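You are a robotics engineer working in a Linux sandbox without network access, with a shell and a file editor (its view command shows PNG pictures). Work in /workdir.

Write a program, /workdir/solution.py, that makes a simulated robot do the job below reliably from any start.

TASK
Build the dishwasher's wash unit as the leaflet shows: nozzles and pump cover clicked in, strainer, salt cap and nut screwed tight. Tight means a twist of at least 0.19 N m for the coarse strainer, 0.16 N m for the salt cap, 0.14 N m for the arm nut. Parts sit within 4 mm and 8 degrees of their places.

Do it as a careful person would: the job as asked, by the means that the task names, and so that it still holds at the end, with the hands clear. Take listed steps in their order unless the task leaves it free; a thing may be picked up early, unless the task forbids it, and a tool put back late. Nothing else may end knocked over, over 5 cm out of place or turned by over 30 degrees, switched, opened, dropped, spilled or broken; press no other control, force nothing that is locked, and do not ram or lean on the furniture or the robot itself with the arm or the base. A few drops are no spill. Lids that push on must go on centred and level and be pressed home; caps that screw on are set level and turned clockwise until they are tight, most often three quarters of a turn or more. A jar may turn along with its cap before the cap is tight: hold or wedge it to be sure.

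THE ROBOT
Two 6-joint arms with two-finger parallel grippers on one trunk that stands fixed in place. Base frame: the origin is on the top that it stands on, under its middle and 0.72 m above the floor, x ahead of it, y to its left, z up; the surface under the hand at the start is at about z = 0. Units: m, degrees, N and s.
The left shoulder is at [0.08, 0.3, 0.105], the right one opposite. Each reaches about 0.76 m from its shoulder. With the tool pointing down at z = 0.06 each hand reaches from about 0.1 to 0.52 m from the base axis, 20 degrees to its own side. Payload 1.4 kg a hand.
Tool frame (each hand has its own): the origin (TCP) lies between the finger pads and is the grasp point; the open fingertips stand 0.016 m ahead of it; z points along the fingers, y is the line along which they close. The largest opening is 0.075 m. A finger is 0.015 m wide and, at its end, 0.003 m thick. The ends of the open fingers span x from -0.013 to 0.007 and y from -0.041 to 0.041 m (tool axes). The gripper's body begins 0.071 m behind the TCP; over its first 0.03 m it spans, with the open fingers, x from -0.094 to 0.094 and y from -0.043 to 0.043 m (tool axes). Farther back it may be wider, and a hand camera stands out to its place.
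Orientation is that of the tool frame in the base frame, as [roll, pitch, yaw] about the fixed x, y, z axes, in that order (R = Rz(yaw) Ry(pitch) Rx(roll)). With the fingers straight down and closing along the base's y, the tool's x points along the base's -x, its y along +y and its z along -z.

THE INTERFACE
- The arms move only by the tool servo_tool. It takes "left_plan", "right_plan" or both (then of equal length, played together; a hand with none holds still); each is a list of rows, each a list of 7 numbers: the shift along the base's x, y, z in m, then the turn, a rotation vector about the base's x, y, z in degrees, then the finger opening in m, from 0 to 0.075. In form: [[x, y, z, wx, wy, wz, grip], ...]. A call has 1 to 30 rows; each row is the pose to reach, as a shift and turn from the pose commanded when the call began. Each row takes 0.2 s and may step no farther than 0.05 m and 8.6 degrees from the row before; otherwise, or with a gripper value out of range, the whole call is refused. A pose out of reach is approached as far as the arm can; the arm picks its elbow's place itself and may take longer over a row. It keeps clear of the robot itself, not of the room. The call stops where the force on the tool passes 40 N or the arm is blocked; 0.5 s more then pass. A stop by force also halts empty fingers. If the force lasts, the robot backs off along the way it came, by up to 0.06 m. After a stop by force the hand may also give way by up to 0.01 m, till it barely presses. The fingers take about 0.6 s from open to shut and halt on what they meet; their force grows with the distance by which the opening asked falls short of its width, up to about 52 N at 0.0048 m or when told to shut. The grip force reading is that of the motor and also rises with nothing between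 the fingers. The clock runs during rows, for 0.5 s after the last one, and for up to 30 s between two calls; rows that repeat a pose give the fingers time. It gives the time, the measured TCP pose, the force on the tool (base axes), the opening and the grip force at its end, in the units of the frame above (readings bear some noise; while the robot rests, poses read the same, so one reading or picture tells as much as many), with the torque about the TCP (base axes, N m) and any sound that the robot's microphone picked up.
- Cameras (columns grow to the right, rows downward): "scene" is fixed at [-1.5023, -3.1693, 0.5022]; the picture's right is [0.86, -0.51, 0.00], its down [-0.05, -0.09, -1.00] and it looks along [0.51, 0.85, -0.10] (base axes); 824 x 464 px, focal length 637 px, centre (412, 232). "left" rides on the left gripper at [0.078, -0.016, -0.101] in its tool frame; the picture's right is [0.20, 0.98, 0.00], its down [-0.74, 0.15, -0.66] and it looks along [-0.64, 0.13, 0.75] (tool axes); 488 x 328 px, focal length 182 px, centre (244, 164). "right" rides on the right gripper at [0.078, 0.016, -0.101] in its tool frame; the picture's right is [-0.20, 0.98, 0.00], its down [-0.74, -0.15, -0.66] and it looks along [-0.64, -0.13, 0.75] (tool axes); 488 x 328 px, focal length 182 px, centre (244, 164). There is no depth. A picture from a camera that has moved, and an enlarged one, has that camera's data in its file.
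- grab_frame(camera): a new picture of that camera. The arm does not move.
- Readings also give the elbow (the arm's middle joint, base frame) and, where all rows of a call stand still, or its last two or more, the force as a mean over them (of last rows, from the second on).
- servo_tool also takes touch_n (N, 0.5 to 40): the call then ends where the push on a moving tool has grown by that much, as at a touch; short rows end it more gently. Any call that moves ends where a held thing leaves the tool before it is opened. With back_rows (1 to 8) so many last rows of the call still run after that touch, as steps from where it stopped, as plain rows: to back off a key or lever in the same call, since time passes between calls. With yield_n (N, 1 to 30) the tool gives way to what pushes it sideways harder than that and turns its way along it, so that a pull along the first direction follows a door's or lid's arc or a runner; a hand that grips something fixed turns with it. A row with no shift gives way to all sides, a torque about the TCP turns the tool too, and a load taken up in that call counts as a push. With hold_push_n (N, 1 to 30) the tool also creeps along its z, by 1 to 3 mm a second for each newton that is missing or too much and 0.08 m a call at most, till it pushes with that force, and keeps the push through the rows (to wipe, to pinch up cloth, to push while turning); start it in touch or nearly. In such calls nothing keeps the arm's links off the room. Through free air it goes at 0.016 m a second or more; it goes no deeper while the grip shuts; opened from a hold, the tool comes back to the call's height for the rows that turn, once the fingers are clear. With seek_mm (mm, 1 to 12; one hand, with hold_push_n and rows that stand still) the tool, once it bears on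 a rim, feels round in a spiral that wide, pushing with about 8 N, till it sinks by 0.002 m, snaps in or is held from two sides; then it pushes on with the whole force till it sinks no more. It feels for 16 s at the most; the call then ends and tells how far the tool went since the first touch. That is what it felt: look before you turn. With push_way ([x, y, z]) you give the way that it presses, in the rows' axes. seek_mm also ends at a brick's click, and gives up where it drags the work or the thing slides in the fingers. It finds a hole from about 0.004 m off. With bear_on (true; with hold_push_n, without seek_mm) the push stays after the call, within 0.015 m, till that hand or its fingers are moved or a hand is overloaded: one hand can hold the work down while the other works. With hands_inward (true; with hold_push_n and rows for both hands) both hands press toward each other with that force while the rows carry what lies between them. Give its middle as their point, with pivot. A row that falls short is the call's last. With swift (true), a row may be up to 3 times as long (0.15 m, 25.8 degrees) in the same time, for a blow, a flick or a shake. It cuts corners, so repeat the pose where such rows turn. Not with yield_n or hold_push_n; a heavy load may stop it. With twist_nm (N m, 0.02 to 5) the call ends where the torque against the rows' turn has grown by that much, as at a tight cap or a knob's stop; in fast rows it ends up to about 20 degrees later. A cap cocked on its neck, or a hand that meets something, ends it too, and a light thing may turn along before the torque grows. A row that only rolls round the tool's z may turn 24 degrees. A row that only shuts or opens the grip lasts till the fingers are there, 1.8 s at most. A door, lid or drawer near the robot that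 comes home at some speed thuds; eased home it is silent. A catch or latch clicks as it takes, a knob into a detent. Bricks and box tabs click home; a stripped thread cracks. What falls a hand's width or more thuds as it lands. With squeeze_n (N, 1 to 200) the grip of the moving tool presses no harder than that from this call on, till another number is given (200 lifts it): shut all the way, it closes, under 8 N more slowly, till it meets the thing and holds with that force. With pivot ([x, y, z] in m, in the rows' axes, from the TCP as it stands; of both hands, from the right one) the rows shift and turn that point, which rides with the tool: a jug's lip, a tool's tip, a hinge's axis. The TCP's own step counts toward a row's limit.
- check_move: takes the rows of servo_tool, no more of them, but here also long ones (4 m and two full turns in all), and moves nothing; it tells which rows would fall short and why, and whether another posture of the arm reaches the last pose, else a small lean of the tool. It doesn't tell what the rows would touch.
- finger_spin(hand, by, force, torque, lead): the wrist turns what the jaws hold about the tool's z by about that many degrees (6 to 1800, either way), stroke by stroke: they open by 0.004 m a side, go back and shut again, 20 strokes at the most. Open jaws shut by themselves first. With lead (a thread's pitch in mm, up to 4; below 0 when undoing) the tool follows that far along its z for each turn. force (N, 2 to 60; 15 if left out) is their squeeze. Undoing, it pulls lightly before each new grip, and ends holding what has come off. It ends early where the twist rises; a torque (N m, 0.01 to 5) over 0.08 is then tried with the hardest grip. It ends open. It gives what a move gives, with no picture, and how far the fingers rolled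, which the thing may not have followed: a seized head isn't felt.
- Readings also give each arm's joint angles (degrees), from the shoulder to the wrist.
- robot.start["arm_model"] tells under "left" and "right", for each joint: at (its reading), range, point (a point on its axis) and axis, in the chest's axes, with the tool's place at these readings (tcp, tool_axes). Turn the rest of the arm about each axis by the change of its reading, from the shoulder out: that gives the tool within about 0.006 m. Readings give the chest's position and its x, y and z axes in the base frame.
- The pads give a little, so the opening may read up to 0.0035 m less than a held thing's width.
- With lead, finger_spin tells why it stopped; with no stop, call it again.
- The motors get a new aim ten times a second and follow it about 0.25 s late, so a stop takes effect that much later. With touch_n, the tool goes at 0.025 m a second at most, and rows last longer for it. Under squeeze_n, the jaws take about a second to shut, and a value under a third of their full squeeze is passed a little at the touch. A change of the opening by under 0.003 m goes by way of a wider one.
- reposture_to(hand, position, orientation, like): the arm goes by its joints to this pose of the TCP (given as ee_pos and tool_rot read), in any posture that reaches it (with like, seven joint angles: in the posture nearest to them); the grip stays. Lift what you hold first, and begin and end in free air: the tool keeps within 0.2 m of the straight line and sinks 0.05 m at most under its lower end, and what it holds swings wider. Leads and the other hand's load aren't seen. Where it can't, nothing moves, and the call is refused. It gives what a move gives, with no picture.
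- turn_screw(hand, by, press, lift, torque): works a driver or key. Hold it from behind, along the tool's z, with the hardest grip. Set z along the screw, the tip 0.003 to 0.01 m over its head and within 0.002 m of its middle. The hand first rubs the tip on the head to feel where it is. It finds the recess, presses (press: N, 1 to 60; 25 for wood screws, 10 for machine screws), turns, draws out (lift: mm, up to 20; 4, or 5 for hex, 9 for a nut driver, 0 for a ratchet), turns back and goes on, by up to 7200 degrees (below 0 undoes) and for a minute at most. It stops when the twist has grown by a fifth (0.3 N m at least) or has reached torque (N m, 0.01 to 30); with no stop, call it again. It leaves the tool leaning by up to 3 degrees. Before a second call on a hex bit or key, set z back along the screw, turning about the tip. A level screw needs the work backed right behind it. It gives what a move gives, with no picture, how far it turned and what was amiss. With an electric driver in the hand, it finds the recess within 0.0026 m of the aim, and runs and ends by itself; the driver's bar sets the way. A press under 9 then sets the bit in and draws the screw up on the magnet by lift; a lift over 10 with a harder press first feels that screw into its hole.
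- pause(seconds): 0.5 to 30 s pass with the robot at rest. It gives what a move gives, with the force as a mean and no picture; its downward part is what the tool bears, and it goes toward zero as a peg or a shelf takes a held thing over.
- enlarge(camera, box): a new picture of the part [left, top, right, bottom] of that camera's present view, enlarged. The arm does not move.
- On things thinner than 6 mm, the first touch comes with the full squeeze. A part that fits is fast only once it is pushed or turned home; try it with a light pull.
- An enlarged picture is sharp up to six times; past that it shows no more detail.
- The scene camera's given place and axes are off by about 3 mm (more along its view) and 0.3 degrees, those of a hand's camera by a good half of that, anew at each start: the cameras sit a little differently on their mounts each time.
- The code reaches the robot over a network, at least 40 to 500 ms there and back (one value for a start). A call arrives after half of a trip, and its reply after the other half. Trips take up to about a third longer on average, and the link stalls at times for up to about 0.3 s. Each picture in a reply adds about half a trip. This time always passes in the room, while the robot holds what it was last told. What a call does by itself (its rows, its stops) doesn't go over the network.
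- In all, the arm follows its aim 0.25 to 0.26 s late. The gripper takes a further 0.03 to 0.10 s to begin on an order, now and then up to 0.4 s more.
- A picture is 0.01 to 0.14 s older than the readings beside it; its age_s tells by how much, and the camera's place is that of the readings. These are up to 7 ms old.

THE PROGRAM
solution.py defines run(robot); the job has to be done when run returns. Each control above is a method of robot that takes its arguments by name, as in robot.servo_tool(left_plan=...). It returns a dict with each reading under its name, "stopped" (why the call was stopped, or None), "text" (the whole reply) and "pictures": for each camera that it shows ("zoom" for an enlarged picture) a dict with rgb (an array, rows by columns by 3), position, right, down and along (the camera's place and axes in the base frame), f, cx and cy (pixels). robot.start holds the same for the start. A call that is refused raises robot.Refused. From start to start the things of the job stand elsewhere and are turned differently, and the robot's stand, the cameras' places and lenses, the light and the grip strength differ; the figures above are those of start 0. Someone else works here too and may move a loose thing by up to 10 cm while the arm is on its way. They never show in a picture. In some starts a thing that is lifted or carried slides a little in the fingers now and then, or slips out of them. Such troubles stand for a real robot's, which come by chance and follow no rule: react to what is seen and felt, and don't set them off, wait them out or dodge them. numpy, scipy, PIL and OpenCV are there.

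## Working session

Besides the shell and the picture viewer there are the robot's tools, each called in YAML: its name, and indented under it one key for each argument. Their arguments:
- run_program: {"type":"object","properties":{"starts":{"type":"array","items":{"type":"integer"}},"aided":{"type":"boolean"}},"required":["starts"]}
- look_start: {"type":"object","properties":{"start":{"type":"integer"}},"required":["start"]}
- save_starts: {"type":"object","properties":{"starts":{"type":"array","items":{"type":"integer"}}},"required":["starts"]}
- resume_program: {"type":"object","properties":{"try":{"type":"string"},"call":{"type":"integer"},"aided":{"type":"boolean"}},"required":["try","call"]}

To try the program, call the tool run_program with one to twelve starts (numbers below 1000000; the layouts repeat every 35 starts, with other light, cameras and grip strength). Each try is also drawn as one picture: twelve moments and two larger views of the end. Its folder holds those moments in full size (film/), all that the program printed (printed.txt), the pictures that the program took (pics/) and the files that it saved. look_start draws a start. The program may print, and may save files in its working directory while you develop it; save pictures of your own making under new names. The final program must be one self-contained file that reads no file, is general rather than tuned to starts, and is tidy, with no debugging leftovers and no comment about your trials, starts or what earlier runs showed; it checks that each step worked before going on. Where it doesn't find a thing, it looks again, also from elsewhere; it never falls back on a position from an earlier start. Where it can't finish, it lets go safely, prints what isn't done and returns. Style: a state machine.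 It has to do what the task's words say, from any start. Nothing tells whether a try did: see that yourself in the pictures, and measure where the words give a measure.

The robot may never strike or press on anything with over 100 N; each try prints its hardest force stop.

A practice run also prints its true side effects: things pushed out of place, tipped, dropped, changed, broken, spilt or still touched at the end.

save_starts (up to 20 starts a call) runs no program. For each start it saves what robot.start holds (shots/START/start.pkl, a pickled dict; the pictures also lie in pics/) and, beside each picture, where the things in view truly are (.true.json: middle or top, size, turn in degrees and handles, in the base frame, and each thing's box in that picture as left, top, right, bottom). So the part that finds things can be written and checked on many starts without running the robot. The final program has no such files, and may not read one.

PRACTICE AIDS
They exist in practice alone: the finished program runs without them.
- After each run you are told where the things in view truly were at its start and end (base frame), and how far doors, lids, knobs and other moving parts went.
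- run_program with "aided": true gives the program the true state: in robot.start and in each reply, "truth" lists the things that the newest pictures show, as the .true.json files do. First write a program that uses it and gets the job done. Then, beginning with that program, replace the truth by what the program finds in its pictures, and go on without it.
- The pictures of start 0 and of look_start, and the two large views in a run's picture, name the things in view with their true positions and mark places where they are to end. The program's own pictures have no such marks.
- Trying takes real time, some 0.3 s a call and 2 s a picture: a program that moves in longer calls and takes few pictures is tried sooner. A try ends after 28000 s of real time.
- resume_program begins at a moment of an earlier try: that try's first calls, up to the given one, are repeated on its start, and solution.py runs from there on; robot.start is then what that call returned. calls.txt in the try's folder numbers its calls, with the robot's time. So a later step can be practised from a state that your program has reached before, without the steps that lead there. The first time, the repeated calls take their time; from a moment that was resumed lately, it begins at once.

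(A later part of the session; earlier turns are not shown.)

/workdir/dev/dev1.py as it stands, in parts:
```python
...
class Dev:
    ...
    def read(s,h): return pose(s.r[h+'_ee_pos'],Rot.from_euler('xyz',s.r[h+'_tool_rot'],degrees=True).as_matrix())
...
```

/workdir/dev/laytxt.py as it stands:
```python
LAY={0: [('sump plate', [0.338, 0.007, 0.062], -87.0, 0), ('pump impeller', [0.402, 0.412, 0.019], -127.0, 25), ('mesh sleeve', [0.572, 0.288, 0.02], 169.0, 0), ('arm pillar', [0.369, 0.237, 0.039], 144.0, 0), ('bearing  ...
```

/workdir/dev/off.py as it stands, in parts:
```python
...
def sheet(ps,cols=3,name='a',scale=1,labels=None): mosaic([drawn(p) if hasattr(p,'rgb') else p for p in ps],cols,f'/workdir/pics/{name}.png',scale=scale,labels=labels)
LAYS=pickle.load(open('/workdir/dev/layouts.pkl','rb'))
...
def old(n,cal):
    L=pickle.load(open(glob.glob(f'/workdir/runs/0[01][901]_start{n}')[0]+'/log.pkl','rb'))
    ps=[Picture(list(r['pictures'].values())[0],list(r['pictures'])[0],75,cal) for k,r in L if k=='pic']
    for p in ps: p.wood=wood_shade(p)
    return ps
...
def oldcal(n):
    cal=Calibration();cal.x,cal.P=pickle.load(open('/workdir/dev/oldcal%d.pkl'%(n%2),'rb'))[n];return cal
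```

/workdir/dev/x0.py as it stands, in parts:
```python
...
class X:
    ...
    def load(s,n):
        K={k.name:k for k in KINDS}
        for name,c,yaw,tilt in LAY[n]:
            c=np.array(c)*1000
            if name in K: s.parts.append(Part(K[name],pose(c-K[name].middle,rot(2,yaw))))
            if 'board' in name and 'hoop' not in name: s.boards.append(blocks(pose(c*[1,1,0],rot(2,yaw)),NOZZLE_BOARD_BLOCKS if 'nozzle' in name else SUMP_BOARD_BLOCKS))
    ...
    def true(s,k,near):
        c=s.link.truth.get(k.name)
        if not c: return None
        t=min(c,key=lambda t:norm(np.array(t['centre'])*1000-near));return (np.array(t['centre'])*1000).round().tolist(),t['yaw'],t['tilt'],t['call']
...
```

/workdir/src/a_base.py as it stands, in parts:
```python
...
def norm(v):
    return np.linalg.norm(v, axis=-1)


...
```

```bash
cd /workdir && cat dev/hook.py dev/x0.py dev/x1.py dev/off.py dev/mx.sh dev/v.py dev/t.py dev/pl.py; head -c 600 dev/laytxt.py; ls runs | tail -20; ls shots | head -50 | tr '\n' ' '
```

```text
import pickle,time as _time
np.set_printoptions(precision=2,suppress=True,linewidth=220)
_L=[None]
def log(*a):
    l=_L[0];print('%d|%.0f'%(l.calls,l.readings['time_s']) if l else '',*[np.round(x,1) if isinstance(x,np.ndarray) else '%.2f'%x if isinstance(x,(float,np.floating)) else x for x in a])
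def watch(link,name,args,r):
    _L[0]=link;link.calls+=1
    for t in r.get('truth') or []: link.truth.setdefault(t['name'],[]);link.truth[t['name']]=[u for u in link.truth[t['name']] if u['call']==link.calls or ('nozzle' in t['name'] and 'board' not in t['name'] and np.linalg.norm(np.subtract(u['centre'],t['centre']))>.01)]+[dict(t,call=link.calls)]
    ex=[l for l in r['text'].split('\n') if 'of its own' not in l and not l.startswith(('left_','right_','chest','time_s','left joints allow','right joints allow','taken','head','stops so far','stopped in'))]
    if (ex or r['stopped']) and name!='check_move': log(' #',name,r['stopped'] or '',' / '.join(ex)[:300])
def save(link):
    out=[]
    for p in link.pictures:
        d={k:v for k,v in p.__dict__.items() if k not in('smooth','fields','calibration','rgb','free') and not k.startswith('_')}
        d['png']=cv2.imencode('.png',p.rgb)[1];d['free']=np.packbits(p.free);d['shape']=p.free.shape;out.append(d)
    pickle.dump(out,open('pics.pkl','wb'))
def show(h,tag=''):
    r=h.link.readings;n=h.name
    log(tag,h.tool[:3,3],'F',np.array(r.get(n+'_mean force',r[n+'_wrist_force'])),'T',r[n+'_ft_torque'],'o %.1f'%h.opening,r[n+'_finger_force'])
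SEAT_XY=lambda k:np.array([*k.seat,0.])
class X:
    def __init__(s,robot):
        s.link=Link(robot);_L[0]=s.link;s.cal=Calibration();s.H={h:Hand(h,s.link,s.cal) for h in HANDS};s.parts=[];s.boards=[]
    def load(s,n):
        K={k.name:k for k in KINDS}
        for name,c,yaw,tilt in LAY[n]:
            c=np.array(c)*1000
            if name in K: s.parts.append(Part(K[name],pose(c-K[name].middle,rot(2,yaw))))
            if 'board' in name and 'hoop' not in name: s.boards.append(blocks(pose(c*[1,1,0],rot(2,yaw)),NOZZLE_BOARD_BLOCKS if 'nozzle' in name else SUMP_BOARD_BLOCKS))
    def dump(s,tag):
        log('STATE',tag,s.link.calls);pickle.dump((s.cal.x,s.cal.P,s.link.calls,[(p.kind.name,p.pose,p.seated) for p in s.parts],s.boards,{h:(H.jaws,H.load and s.parts.index(H.load),H.held) for h,H in s.H.items()},getattr(s,'foot',0)),open('state_%s.pkl'%tag,'wb'))
    def restore(s,path):
        import glob;K={k.name:k for k in KINDS}
        s.cal.x,s.cal.P,s.link.calls,P,s.boards,H,s.foot=pickle.load(open(glob.glob('/workdir/runs/'+path)[0],'rb'));s.parts=[Part(K[n],T,z) for n,T,z in P]
        for h,(j,l,held) in H.items(): s.H[h].jaws=j;s.H[h].load=None if l is None else s.parts[l];s.H[h].held=held
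    def part(s,kind): return [p for p in s.parts if p.kind is kind and not p.seated][0]
    def room(s,h,skip=None):
        O=[blocks(np.eye(4),ROBOT_BLOCKS),blocks(s.cal.plate(),PLATE_BLOCKS),*s.boards]
        patch=[place(pose([*r[:2],0],rot(2,r[2])),[(*c,0) for c in box(r[3]+r[5],r[4]+r[5])])[:,:2] for r in np.vstack(O+[p.blocks() for p in s.parts])]
        O+=[p.blocks() for p in s.parts if p is not skip and p is not h.load]
        return Room(s.cal,np.vstack(O),np.vstack(patch))
    def park(s,h): h.travel(polar(h.name,0,230,200,12),s.room(h))
    def tables(s,h,p,target,leans=LEANS[abs(LEANS)<=45]):
        k=p.kind;room=s.room(h,p);G=grasp(k,leans[:,None],HEADINGS);B=hand_balls(h.name,min(75,k.width+14))
        P=levelled(p.pose)@G if k is not WASH_ARM else p.pose@G
        a=room.cost(h.name,P,B)+room.cost(h.name,pose(UP*30)@P,B)
        if k in(WASH_ARM,): a=a+UNFIT*(abs(wrap(HEADINGS,180))>1)
        b=room.cost(h.name,pose(target+UP*k.home)@G,B)+room.cost(h.name,pose(target+UP*(k.mouth+12))@G,B)
        return G,P,a,b,leans
    def pick(s,h,p,target,lean=None,squeeze=25):
        k=p.kind;G,P,a,b,leans=s.tables(h,p,target);tot=a.min(1)+b.min(1)+((leans-8)/30)**2;i=tot.argmin() if lean is None else abs(leans-lean).argmin()
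        h.jaws=min(75,k.width+14)
        for j in np.argsort(a[i])[:10]:
            if h.allowed([P[i,j],pose(UP*30)@P[i,j]]): break
        log('plan',k.name,h.name,'lean',leans[i],'head',HEADINGS[j],a[i,j],b[i].min());T=P[i,j];g=inv(p.pose)@T
        h.travel(pose(UP*30)@T,s.room(h),h.jaws)
        pic=h.snap(p.middle,max(k.height,2*k.radius)*1.3+14 if k is not WASH_ARM else 200)
        O,q=fit([pic],k.shapes,p.pose,spread((3,3,1.5,1,1,3),k.middle));log('pick fit',q,twist_of(inv(p.pose)@O),s.true(k,p.middle));p.pose=O
        if q<.3:
            for az in(0,50,-40):
                c=s.link.calls;h.travel(polar(h.name,az+(1 if h.name=='right' else -1)*bearing(p.middle-BASE[h.name]),max(170,min(300,norm((p.middle-BASE[h.name])[:2])-40)),175,4),s.room(h));h.snap();t=s.true(k,p.middle)
                if t and t[3]>c: log('moved to',t);p.pose=pose(np.array(t[0])-k.middle,rot(2,t[1]));return s.pick(h,p,target,lean,squeeze)
            raise Trouble('gone')
        T=O@g;h.jaws=min(75,k.width+14);h.follow([pose(UP*12)@T],hold=2);h.follow([T],step=8);h.settle(T,1,1);h.set_jaws(0,squeeze_n=squeeze);show(h,'shut')
        h.load,h.held=p,inv(h.tool)@O;h.shift(UP*25,step=13)
    def true(s,k,near):
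        c=s.link.truth.get(k.name)
        if not c: return None
        t=min(c,key=lambda t:norm(np.array(t['centre'])*1000-near));return (np.array(t['centre'])*1000).round().tolist(),t['yaw'],t['tilt'],t['call']
    def inhand(s,h):
        k=h.load.kind;pic=h.snap(place(h.tool@h.held,k.middle),max(k.height,2*k.radius)*1.3+8 if k is not WASH_ARM else 200);c=UP*k.grip_at
        O,q=fit([pic],k.shapes,pic.tool@h.held,spread((1.5,1.5,1.5,3,3,2),c));H=inv(pic.tool)@O
        log('held',q,'move',place(H,c)-place(h.held,c),turn_of(H[:3,:3]@h.held[:3,:3].T),'at',place(H,c));h.held=H
    def holding(s,h,foot,head):
        """tool poses with the held part upright"""
        R=h.held[:3,:3].T;R=rot(2,head-bearing(-R[:,0]))@R;return pose(foot-R@h.held[:3,3],R)
    def hover(s,h,target,head=None):
        k=h.load.kind;room=s.room(h);B=hand_balls(h.name,min(75,k.width+12))
        if head is None:
            c=room.cost(h.name,s.holding(h,target+UP*k.home,HEADINGS),B)+room.cost(h.name,s.holding(h,target+UP*(k.mouth+12),HEADINGS),B if k is not WASH_ARM else h.balls());head=HEADINGS[c.argmin()];log('head',head,c.min(),'ok',HEADINGS[c<c.min()+2])
        s.head=head;h.travel(s.holding(h,target+UP*(k.mouth+12),head),room);s.inhand(h)
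        pics=[h.snap(target+UP*k.mouth,90),h.snap()];P=s.cal.plate()
        for pic in pics: pic.cover(pieces(k.shapes,pic.tool@h.held)+[x for p in s.parts if p.seated and (k.seat or p.kind is not WASH_ARM) for x in pieces(p.kind.shapes,p.pose)])
        if k.seat:
            c=np.array([*k.seat,k.mouth]);T,q=fit(pics,PLATE,P,spread((2,2,2,.4,.4,.5),c),False,(8,6,4,3,2,2));s.foot=place(T,c)-UP*k.mouth
        else:
            A=[p for p in s.parts if p.kind is WASH_ARM][0];c=place(inv(A.pose),target+UP*k.mouth);T,q=fit(pics,WASH_ARM.shapes,A.pose,spread((2,2,2,.6,.6,1),c));s.foot=place(T,c)-UP*k.mouth
        log('seat',q,s.foot-target)
    def at(s,h,z,dh=0): return s.holding(h,s.foot+UP*z,s.head+dh)
    def where(s,h,tag=''):
        O=h.tool@h.held;show(h,'%s foot %s tilt %s head %.1f'%(tag,(O[:3,3]-s.foot).round(1),(O[:2,2]/RAD).round(1),bearing(-(swing(O[:3,2],UP)@h.tool[:3,0]))))
    def descend(s,h,extra=2,step=4):
        k=h.load.kind;h.follow([s.at(h,k.mouth+5)]);h.settle(s.at(h,k.mouth+2.5));s.where(h,'near')
        h.follow([s.at(h,max(k.mouth-6,k.home))],step=3,hold=1);s.where(h,'in')
        if (h.tool@h.held)[2,3]-s.foot[2]>k.mouth-2:
            h.follow([h.tool],hold=3,hold_push_n=8,seek_mm=4,push_way=[0,0,-1]);s.where(h,'sought')
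        h.follow([s.at(h,k.home-extra)],step=step,hold=2);s.where(h,'down')
    def release(s,h):
        p=h.load;k=p.kind;p.pose=pose(s.foot+UP*k.home,rot(2,bearing((h.tool@h.held)[:,0])));p.seated=True;h.set_jaws(k.width+12,hold=2);h.load=None
        h.follow([h.raised(h.tool,h.tool[2,3]+35)],step=15);h.snap(p.middle,90);log('true',s.true(k,p.middle),'want',p.middle,'plate',s.true(Kind('sump plate',*[0]*9),p.middle))
    def target(s,k): return place(s.cal.plate(),SEAT_XY(k))
    def put(s,hn,k,**kw):
        h=s.H[hn];s.pick(h,s.part(k),s.target(k),**kw);s.inhand(h);s.hover(h,s.target(k));s.descend(h);s.release(h)
    def screw(s,h,stop=.3,until=None,first=True):
        k=h.load.kind;z=lambda:(h.tool@h.held)[2,3]-s.foot[2];room=s.room(h);tot=0;n=h.name
        A=s.head+np.arange(-200,201,5.);c=room.cost(n,s.holding(h,s.foot+UP*k.home,A),hand_balls(n,min(75,k.width+10)))+room.cost(n,s.holding(h,s.foot+UP*k.home,A),hand_balls(n,k.width));ok=c<max(3,c[40]+1);i=j=40
        while i>0 and ok[i-1]: i-=1
        while j<80 and ok[j+1]: j+=1
        lo,hi=A[i],min(A[j],A[i]+150);head=s.head;log('range',lo,A[j],c[40])
        while tot<900:
            z0=z();a=np.arange(head-6,lo,-6.)
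            if len(a):
                r=h.follow([s.holding(h,s.foot+UP*(z0-2-(head-b)/360*4),b) for b in a],hold=2,twist_nm=stop);now=bearing(-(swing((h.tool@h.held)[:3,2],UP)@h.tool[:3,0]));tot+=wrap(head-now);s.where(h,'stroke %.0f'%tot)
                if r['stopped']: s.head=now;return
            z0=z();h.set_jaws(k.width+10,hold=1);h.follow([s.holding(h,s.foot+UP*(z0+.5),b) for b in np.r_[np.arange(lo,hi,8.),hi]]);head=hi;h.settle(s.holding(h,s.foot+UP*z0,head),1,2);h.set_jaws(0);s.where(h,'regrip')
    def more(s,h,steps,d=4):
        z0=(h.tool@h.held)[2,3]-s.foot[2];T=h.tool
        for i in range(steps):
            h.follow([about(s.foot,rot(2,-d))@h.tool],hold=2);s.where(h,'more')
    def press(s,h,steps,d=4):
        T0=h.tool;n=h.name;rec=[];cmd=np.zeros(6)
        for i in range(steps):
            T=T0.copy();T[2,3]=h.tool[2,3]-d;q0=h.q;cmd+=s.cal.joints(n,T)-q0;r=h.follow([T],hold=2);s.where(h,'press');rec.append((cmd.copy(),h.q,r[n+'_mean force'],r[n+'_ft_torque']))
            if 'heard' in r['text'] or r['stopped']: break
        pickle.dump(rec,open('press%d.pkl'%s.link.calls,'wb'))
        h.follow([pose(UP*(T0[2,3]-h.tool[2,3]))@h.tool@inv(h.tool)@s.cal.tool(n,h.q-cmd+(rec[-1][1]-rec[0][1]))],hold=1);s.where(h,'eased')
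def run(robot):
  d=X(robot)
  try:
    d.restore('030_start11/state_nut.pkl');h=d.H['right'];n='right';k=NUT;p=[p for p in d.parts if p.kind is NUT][0];h.snap(p.middle,60)
    tr=lambda:log(d.true(k,d.foot+UP*130),d.true(WASH_ARM,d.foot+UP*100));G=lambda z,a,lean=8:pose(d.foot+UP*z)@grasp(k,lean,a)
    lo,hi=-25,115;h.travel(G(140,hi),d.room(h),48);tot=0
    for i in range(8):
        z=d.true(k,d.foot+UP*130)[0][2]-9.5
        h.follow([G(z,hi)],step=10);h.settle(G(z,hi),1,2);h.set_jaws(0);show(h,'grip')
        r=h.follow([G(z-1,b) for b in np.arange(hi-8,lo,-8.)],hold=2,twist_nm=.25);now=bearing(-h.tool[:3,0]);tot+=wrap(hi-now);show(h,'stroke %.0f'%tot);tr()
        if r['stopped']:
            for j in range(5): h.follow([about(d.foot,rot(2,-4))@h.tool],hold=2);show(h,'more');tr()
            h.follow([about(d.foot,rot(2,5))@h.tool]);show(h);h.set_jaws(48,hold=2);break
        h.set_jaws(48,hold=1);h.follow([G(z+.5,b) for b in np.r_[np.arange(lo,hi,8.),hi]])
    h.shift(UP*35);h.snap(p.middle,60);tr();d.dump('nut')
    A=[p for p in d.parts if p.kind is WASH_ARM][0];x=100*min((1,-1),key=lambda s:norm(place(A.pose,[100*s,0,0])-BASE[n]));T=min([A.pose@pose([x,0,3])@grasp(WASH_ARM,10,a) for a in(0,180)],key=lambda T:d.room(h,A).cost(n,T,hand_balls(n,60)))
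    h.travel(pose(UP*30)@T,d.room(h),60);h.follow([T],step=10);h.set_jaws(0,squeeze_n=15);show(h,'arm');T=h.tool
    for a in(10,20,37): h.follow([about(d.foot,rot(2,a))@T],step=10,swing=3,hold=2);show(h,'turned');tr()
    h.set_jaws(60,hold=2);h.shift(UP*30);h.snap();tr();d.link.call('pause',seconds=10);tr()
  finally: save(d.link)
# offline helpers: exec(open('dev/off.py').read())
import glob,pickle,sys
for _f in sorted(glob.glob('/workdir/src/[a-z]_*.py')): exec(compile(open(_f).read(),_f,'exec'))
np.set_printoptions(precision=2,suppress=True,linewidth=220)
def log(*a): print(*[np.round(x,1) if isinstance(x,np.ndarray) else '%.2f'%x if isinstance(x,(float,np.floating)) else x for x in a])
sys.path.insert(0,'/workdir/dev')
from mos import mosaic
def revive(d):
    p=Picture.__new__(Picture);p.__dict__.update({k:v for k,v in d.items() if k not in('png','free','shape','drawn')})
    p.rgb=cv2.imdecode(d['png'],1);p.free=np.unpackbits(d['free'])[:d['shape'][0]*d['shape'][1]].reshape(d['shape']).astype(bool)
    p.smooth=cv2.GaussianBlur(p.rgb.astype(np.float32),(0,0),.6);p.fields={};return p
_C={}
def pic(run,call):
    if run not in _C: _C[run]=pickle.load(open(glob.glob(f'/workdir/runs/{run}*')[0]+'/pics.pkl','rb'))
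    return revive([d for d in _C[run] if d['call']==call][0])
def drawn(p):
    im=p.rgb.copy()
    for U,col in zip(p.__dict__.get('drawn',[])[::-1][:3],((0,255,0),(255,0,255),(0,255,255))):
        for u in U: cv2.circle(im,(int(u[0]*16),int(u[1]*16)),10,col,-1,cv2.LINE_AA,4)
    return im
def sheet(ps,cols=3,name='a',scale=1,labels=None): mosaic([drawn(p) if hasattr(p,'rgb') else p for p in ps],cols,f'/workdir/pics/{name}.png',scale=scale,labels=labels)
LAYS=pickle.load(open('/workdir/dev/layouts.pkl','rb'))
exec(open('/workdir/dev/laytxt.py').read())
def old(n,cal):
    L=pickle.load(open(glob.glob(f'/workdir/runs/0[01][901]_start{n}')[0]+'/log.pkl','rb'))
    ps=[Picture(list(r['pictures'].values())[0],list(r['pictures'])[0],75,cal) for k,r in L if k=='pic']
    for p in ps: p.wood=wood_shade(p)
    return ps
KN={k.name:k for k in KINDS}
def oldcal(n):
    cal=Calibration();cal.x,cal.P=pickle.load(open('/workdir/dev/oldcal%d.pkl'%(n%2),'rb'))[n];return cal
#!/bin/bash
cd /workdir; cat src/[a-f]_*.py dev/hook.py dev/laytxt.py dev/x0.py dev/$1.py > solution.py; python -c "exec(open('solution.py').read())"
# usage: v.py RUN out cols idx [scale]  (idx over pictures; prefix c for call numbers range a:b)
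import sys,glob,pickle,cv2,numpy as np;sys.path.insert(0,'/workdir/dev')
from mos import mosaic
P=pickle.load(open(glob.glob(f'/workdir/runs/{sys.argv[1]}*')[0]+'/pics.pkl','rb'));a=sys.argv[4]
if a[0]=='c': C=set(eval('list(np.r_[%s])'%a[1:]));idx=[i for i,p in enumerate(P) if p['call'] in C]
else: idx=eval('list(np.r_[%s])'%a.replace('N',str(len(P))))
ims=[]
for i in idx:
    im=cv2.imdecode(P[i]['png'],1)
    if 'raw' not in sys.argv:
      for U,col in zip(P[i].get('drawn',[])[::-1][:3],((0,255,0),(255,0,255),(0,255,255))):
        for u in U: cv2.circle(im,(int(u[0]*16),int(u[1]*16)),10,col,-1,cv2.LINE_AA,4)
    ims.append(im)
print(len(P),len(ims));mosaic(ims,int(sys.argv[3]),'/workdir/pics/'+sys.argv[2]+'.png',scale=float(sys.argv[5]) if len(sys.argv)>5 else 1,labels=['%d c%d'%(i,P[i]['call']) for i in idx])
exec(open('dev/off.py').read());import time
t0=time.time();show=[]
for n in range(int(sys.argv[1]),35,2):
    cal=oldcal(n);ps=old(n,cal);tr={t[0]:t for t in LAY[n]};o=[]
    for p in ps: p.cover(pieces(PLATE,cal.plate()))
    for name,f,per in(('wash arm',lambda:find_wash_arm(ps),180),('nozzle board',lambda:find_board(ps,NOZZLE_BOARD),360),('sump board',lambda:find_board(ps,SUMP_BOARD),360)):
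        T,q=f();t=tr[name];o.append('%.2f %3.0f z%3.0f %4.0f'%(q,norm(T[:2,3]-np.array(t[1][:2])*1e3),T[2,3],wrap(bearing(T[:,0])-t[2],per)))
    print('%2d'%n,' | '.join(o))
print(time.time()-t0)
import sys
for f in('vis0','laytxt','arm0'): exec(open(f'/workdir/dev/{f}.py').read())
for n,c,y,t in LAY[int(sys.argv[1])]:
    c=np.array(c);print('%-18s'%n,c,y,t,' '.join('%s r%.2f az%.0f'%(h[0],np.hypot(*(c-AXIS[h])[:2]),np.degrees(np.arctan2(*(c-AXIS[h])[1::-1]))) for h in HANDS))
LAY={0: [('sump plate', [0.338, 0.007, 0.062], -87.0, 0), ('pump impeller', [0.402, 0.412, 0.019], -127.0, 25), ('mesh sleeve', [0.572, 0.288, 0.02], 169.0, 0), ('arm pillar', [0.369, 0.237, 0.039], 144.0, 0), ('bearing ring', [0.383, -0.307, 0.02], -91.0, 0), ('wash arm', [0.501, -0.012, 0.019], -85.0, 0), ('thrust washer', [0.382, -0.397, 0.018], -91.0, 0), ('pump cover', [0.343, 0.328, 0.025], 146.0, 0), ('salt cap', [0.476, 0.361, 0.019], 24.0, 0), ('arm nut', [0.524, -0.405, 0.011], 95.0, 0), ('spray nozzle', [0.362, -0.25, 0.011], 36.0, 0), ('spray nozzle', [0.356, -0.197, 0.011], 151.0,012_start2
013_start0
014_start11
015_start11
016_start11
017_start11
018_start11
019_start11
020_start11
021_start11
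022_start11
023_start11
024_start11
025_start11
026_start11
027_start11
028_start11
029_start11
030_start11
031_start11
0 1 10 11 12 13 14 15 16 17 18 19 2 20 21 22 23 24 25 26 27 28 29 3 30 31 32 33 34 35 36 37 38 39 4 5 6 7 8 9 
```

```bash
cd /workdir && python - <<'E'
exec(open('dev/off.py').read())
ps=old(2,oldcal(2))
sheet([cv2.rotate(p.rgb,cv2.ROTATE_180) if 0 else p.rgb for p in ps],4,'a',labels=[p.hand+str(i) for i,p in enumerate(ps)])
for n in (2,): 
    for t in LAY[n]: print(t)
E
```

```text
('sump plate', [0.235, 0.007, 0.062], -156.0, 0)
('mesh sleeve', [0.461, 0.459, 0.02], -70.0, 0)
('arm pillar', [0.333, 0.333, 0.039], 95.0, 0)
('bearing ring', [0.467, -0.317, 0.02], -88.0, 0)
('wash arm', [0.495, -0.02, 0.019], -87.0, 0)
('thrust washer', [0.47, -0.407, 0.018], -88.0, 0)
('pump cover', [0.497, 0.271, 0.025], 76.0, 0)
('coarse strainer', [0.426, 0.37, 0.038], -13.0, 0)
('salt cap', [0.312, 0.494, 0.011], -32.0, 0)
('arm nut', [0.584, -0.372, 0.016], -180.0, 19)
('spray nozzle', [0.409, -0.466, 0.011], 63.0, 0)
('drive nozzle', [0.309, -0.278, 0.011], -68.0, 0)
('spray nozzle', [0.292, -0.468, 0.011], -91.0, 0)
('drive nozzle', [0.484, -0.259, 0.011], -131.0, 0)
('sump board', [0.38, 0.285, 0.012], -90.0, 0)
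('nozzle board', [0.448, -0.363, 0.01], -88.0, 0)
('tall hoop', [0.3, -0.59, 0.064], -90.0, 0)
('spray nozzle', [0.541, -0.435, 0.019], -41.0, 0)
('spray nozzle', [0.23, -0.46, 0.011], -78.0, 0)
('check valve', [0.226, 0.408, 0.015], -175.0, 0)
('pump impeller', [0.275, 0.267, 0.022], -68.0, 0)
('low hoop', [0.3, -0.624, 0.048], -90.0, 0)
('spray nozzle', [0.199, -0.305, 0.011], -27.0, 0)
('spray nozzle', [0.289, -0.204, 0.011], 156.0, 0)
('arm rest', [0.495, -0.02, 0.006], -87.0, 0)
```

View /workdir/pics/a.png

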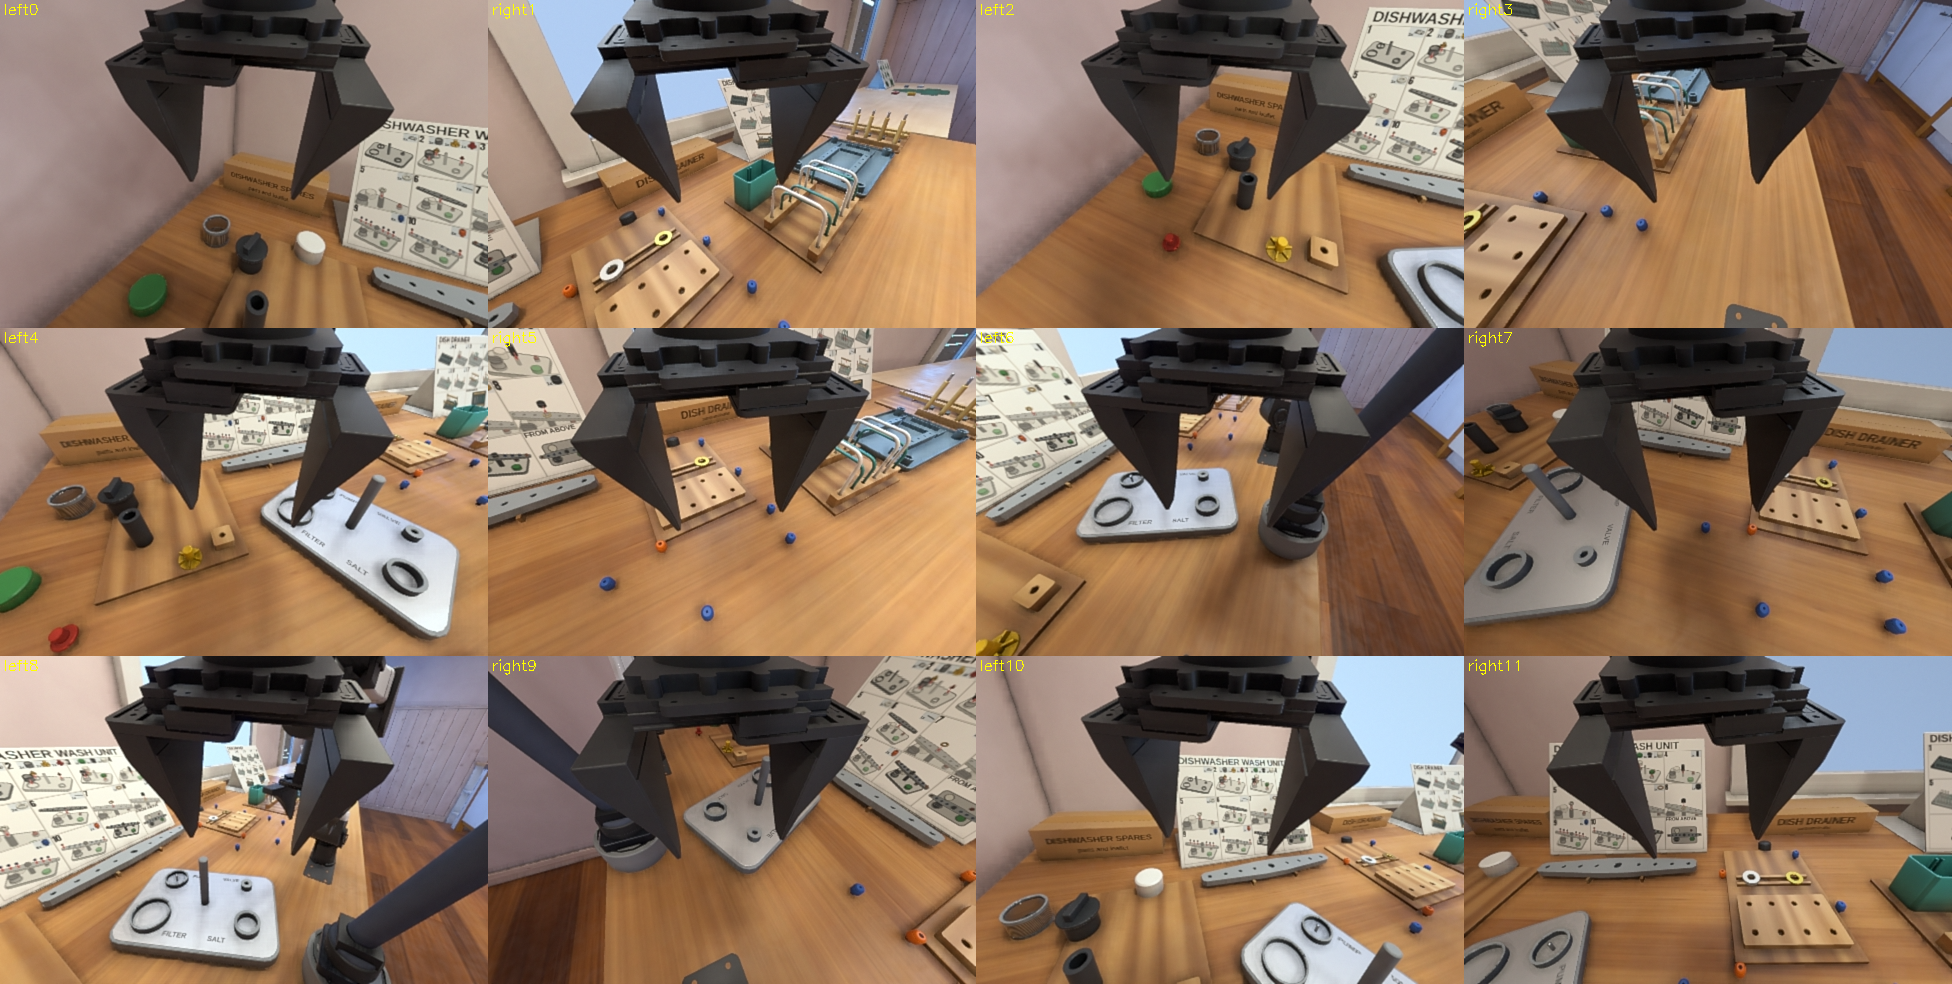

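```bash
cd /workdir && grep -n "def calib" -A22 dev/dev1.py | head -60; grep -n "def view\|def look" -A12 dev/dev1.py dev/arm0.py | head -40; python - <<'E'
exec(open('dev/off.py').read())
import collections
print(collections.Counter(t[0] for n in LAY for t in LAY[n]))
for n in range(35):
    tr={t[0]:t for t in LAY[n]}
    A=np.array(tr['wash arm'][1])*1e3
    o=[]
    for b,names in(('sump board',['mesh sleeve','arm pillar','pump cover','coarse strainer','salt cap','check valve','pump impeller']),('nozzle board',['spray nozzle','drive nozzle','arm nut','bearing ring','thrust washer'])):
        P=np.array([t[1] for t in LAY[n] if t[0] in names])*1e3
        if b in tr: o.append('%s %s %4.0f d%3.0f'%(b[:4],(np.array(tr[b][1][:2])*1e3).round(),tr[b][2],norm((P.mean(0)-np.array(tr[b][1])*1e3)[:2])))
    if n%3==0: print(n,A[:2],tr['wash arm'][2],o)
E
```

```text
86:    def calibrate(s,n=4,hands=HANDS):
87-        t=s.thing('sump plate');s.cal.set_plate(*t['centre'][:2],t['yaw'],(.0004,.0004,.4));P=np.array(t['centre'])*[1,1,.3]
88-        for h in HANDS: s.jgo(h,cyl(h,0,0.25,0.25,22))
89-        for h in hands:
90-            sg=1 if h=='left' else -1
91-            for dist,elev,yaw,pix in [(.36,50,0,(244,80)),(.30,70,0,(244,70)),(.31,65,35,(244,70)),(.31,65,-35,(244,70)),(.36,50,40*sg,(200,80))][:n]:
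92-                T=s.look_pose(h,P,dist,elev,yaws=(yaw,),pix=pix)
93-                if T is not None and T[2,3]>.16: s.jgo(h,T,hold=1);s.see_plate(h)
94-            s.jgo(h,cyl(h,0,0.25,0.25,22))
dev/dev1.py:68:    def look_pose(s,h,P,dist,elev,rng=None,yaws=(0,),pix=(244,80)):
dev/dev1.py-69-        """tool pose that shows P at a pixel"""
dev/dev1.py-70-        ray=MOUNT[h][:3,:3]@unit(np.array([pix[0]-244,pix[1]-164,182.]));best=None
dev/dev1.py-71-        for yaw in yaws:
dev/dev1.py-72-            for tilt in np.arange(-30,80,2.):
dev/dev1.py-73-                R=aim(h,P,tilt)[:3,:3];R=rot(2,yaw)@R;d=R@ray;T=pose(P-dist*d-R@MOUNT[h][:3,3],R)
dev/dev1.py-74-                if slack(s.cal.joints(h,T))>3 and T[2,3]>.09:
dev/dev1.py-75-                    c=abs(np.degrees(np.arcsin(-d[2]))-elev)
dev/dev1.py-76-                    if best is None or c<best[0]: best=c,T
dev/dev1.py-77-        return best and best[1]
dev/dev1.py-78-    def thing(s,name): return s.known[name]
dev/dev1.py-79-    def layout(s):
dev/dev1.py-80-        c=s.thing('sump plate')['centre'];T=min(LAY.values(),key=lambda T:np.linalg.norm(np.array(T[0][1])-c))
Counter({'spray nozzle': 209, 'drive nozzle': 68, 'tall hoop': 50, 'low hoop': 47, 'sump plate': 35, 'pump impeller': 35, 'mesh sleeve': 35, 'arm pillar': 35, 'bearing ring': 35, 'wash arm': 35, 'thrust washer': 35, 'pump cover': 35, 'salt cap': 35, 'arm nut': 35, 'coarse strainer': 35, 'check valve': 35, 'sump board': 31, 'nozzle board': 31, 'arm rest': 28, 'wash unit leaflet': 10, 'cutlery holder': 6, 'hoop board': 5, 'holder divider': 1})
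0 [501. -12.] -85.0 ['sump [391. 300.]  -90 d 47', 'nozz [ 362. -352.]  -91 d 58']
3 [482. 164.] -94.0 ['sump [380. 485.]  -90 d 95']
6 [498.  84.] 86.0 ['sump [380. 385.]  -90 d 33', 'nozz [ 392. -224.]  -87 d 36']
9 [495. -30.] -90.0 ['sump [380. 285.]  -90 d 42', 'nozz [ 380. -334.]  -90 d 55']
12 [ 395. -130.] -90.0 ['sump [311. 182.]  -92 d112', 'nozz [ 246. -425.]  -90 d 46']
15 [ 492. -125.] -87.0 ['sump [380. 185.]  -90 d 48', 'nozz [ 377. -434.]  -91 d 53']
18 [472. -36.] -95.0 ['sump [375. 279.]  -87 d 62', 'nozz [ 380. -335.]  -90 d 15']
21 [493.  -3.] -88.0 []
24 [ 442. -145.] -81.0 ['sump [384. 186.]  -90 d 44', 'nozz [ 364. -450.]  -89 d 57']
27 [469.  31.] -88.0 ['sump [375. 370.]  -89 d 14', 'nozz [ 380. -285.]  -90 d 27']
30 [ 475. -143.] -92.0 ['sump [380. 185.]  -90 d 37', 'nozz [ 380. -435.]  -90 d 35']
33 [ 512. -134.] -90.0 ['sump [401. 203.]  -79 d157', 'nozz [ 380. -435.]  -90 d 26']
```

```bash
cd /workdir && python - <<'E'
exec(open('dev/off.py').read())
import json
for n in range(35):
    L=None
    for f in glob.glob(f'shots/{n}/pics/*.true.json'):
        d=json.load(open(f));d=d if isinstance(d,list) else d.get('things',d)
        for t in d:
            if 'wash unit leaf' in t['name']: L=t
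    tr={t[0]:t for t in LAY[n]};A=np.array(tr['wash arm'][1])*1e3
    if L and n%2==0: print(n,A[:2],tr['wash arm'][2],{k:v for k,v in L.items() if k in('centre','size','yaw')},(np.array(L['centre'])*1e3-A)[:2].round())
E
```

```text
(no output)
```

```bash
cd /workdir && python - <<'E'
exec(open('dev/off.py').read())
for n in range(35):
    tr={t[0]:t for t in LAY[n]};A=np.array(tr['wash arm'][1])*1e3
    if 'wash unit leaflet' in tr: L=tr['wash unit leaflet'];print(n,A[:2],tr['wash arm'][2],L[1:],(np.array(L[1])*1e3-A)[:2].round())
print(type(LAYS), str(LAYS[0] if 0 in LAYS else '')[:300])
for n in LAYS:
    for t in LAYS[n]:
        if isinstance(t,dict) and ('leaflet' in t['name'] or 'hoop' in t['name'] or 'cutlery' in t['name']) and n<4: print(n,{k:t[k] for k in('name','centre','size','yaw')})
E
```

```text
1 [ 455. -120.] -85.0 ([0.655, -0.17, 0.133], -91.0, 0) [200. -50.]
5 [ 504. -123.] -88.0 ([0.661, -0.14, 0.133], -94.0, 0) [157. -17.]
9 [495. -30.] -90.0 ([0.666, -0.03, 0.133], -90.0, 0) [171.   0.]
13 [ 486. -139.] -93.0 ([0.673, -0.223, 0.133], -87.0, 0) [187. -84.]
15 [ 492. -125.] -87.0 ([0.656, -0.126, 0.133], -91.0, 0) [164.  -1.]
18 [472. -36.] -95.0 ([0.65, -0.083, 0.133], -86.0, 0) [178. -47.]
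20 [ 485. -126.] -91.0 ([0.646, -0.128, 0.133], -92.0, 0) [161.  -2.]
30 [ 475. -143.] -92.0 ([0.653, -0.109, 0.133], -94.0, 0) [178.  34.]
33 [ 512. -134.] -90.0 ([0.677, -0.141, 0.133], -92.0, 0) [165.  -7.]
34 [482. -35.] -83.0 ([0.665, -0.054, 0.133], -92.0, 0) [183. -19.]
<class 'dict'> [{'name': 'sump plate', 'centre': [0.338, 0.007, 0.062], 'size': [0.27, 0.176, 0.123], 'yaw': -87.0, 'tilt': 0, 'foot_top_z': [0.0, 0.123]}, {'name': 'pump impeller', 'centre': [0.402, 0.412, 0.019], 'size': [0.034, 0.033, 0.027], 'yaw': -127.0, 'tilt': 25, 'foot_top_z': [-0.003, 0.041]}, {'name': '
0 {'name': 'tall hoop', 'centre': [0.3, -0.59, 0.064], 'size': [0.006, 0.104, 0.109], 'yaw': -90.0}
0 {'name': 'low hoop', 'centre': [0.3, -0.624, 0.048], 'size': [0.006, 0.104, 0.076], 'yaw': -90.0}
0 {'name': 'low hoop', 'centre': [0.3, -0.658, 0.048], 'size': [0.006, 0.104, 0.076], 'yaw': -90.0}
1 {'name': 'wash unit leaflet', 'centre': [0.655, -0.17, 0.133], 'size': [0.42, 0.193, 0.265], 'yaw': -91.0}
2 {'name': 'tall hoop', 'centre': [0.3, -0.59, 0.064], 'size': [0.006, 0.104, 0.109], 'yaw': -90.0}
2 {'name': 'low hoop', 'centre': [0.3, -0.624, 0.048], 'size': [0.006, 0.104, 0.076], 'yaw': -90.0}
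3 {'name': 'tall hoop', 'centre': [0.3, -0.39, 0.064], 'size': [0.006, 0.104, 0.109], 'yaw': -90.0}
3 {'name': 'cutlery holder', 'centre': [0.43, -0.435, 0.051], 'size': [0.054, 0.107, 0.085], 'yaw': 0.0}
3 {'name': 'low hoop', 'centre': [0.3, -0.424, 0.048], 'size': [0.006, 0.104, 0.076], 'yaw': -90.0}
3 {'name': 'low hoop', 'centre': [0.3, -0.458, 0.048], 'size': [0.006, 0.104, 0.076], 'yaw': -90.0}
3 {'name': 'tall hoop', 'centre': [0.3, -0.492, 0.064], 'size': [0.006, 0.104, 0.109], 'yaw': -90.0}
3 {'name': 'tall hoop', 'centre': [0.3, -0.526, 0.064], 'size': [0.006, 0.104, 0.109], 'yaw': -90.0}
3 {'name': 'low hoop', 'centre': [0.3, -0.56, 0.048], 'size': [0.006, 0.104, 0.076], 'yaw': -90.0}
3 {'name': 'hoop board', 'centre': [0.355, -0.475, 0.016], 'size': [0.21, 0.25, 0.032], 'yaw': -90.0}
```

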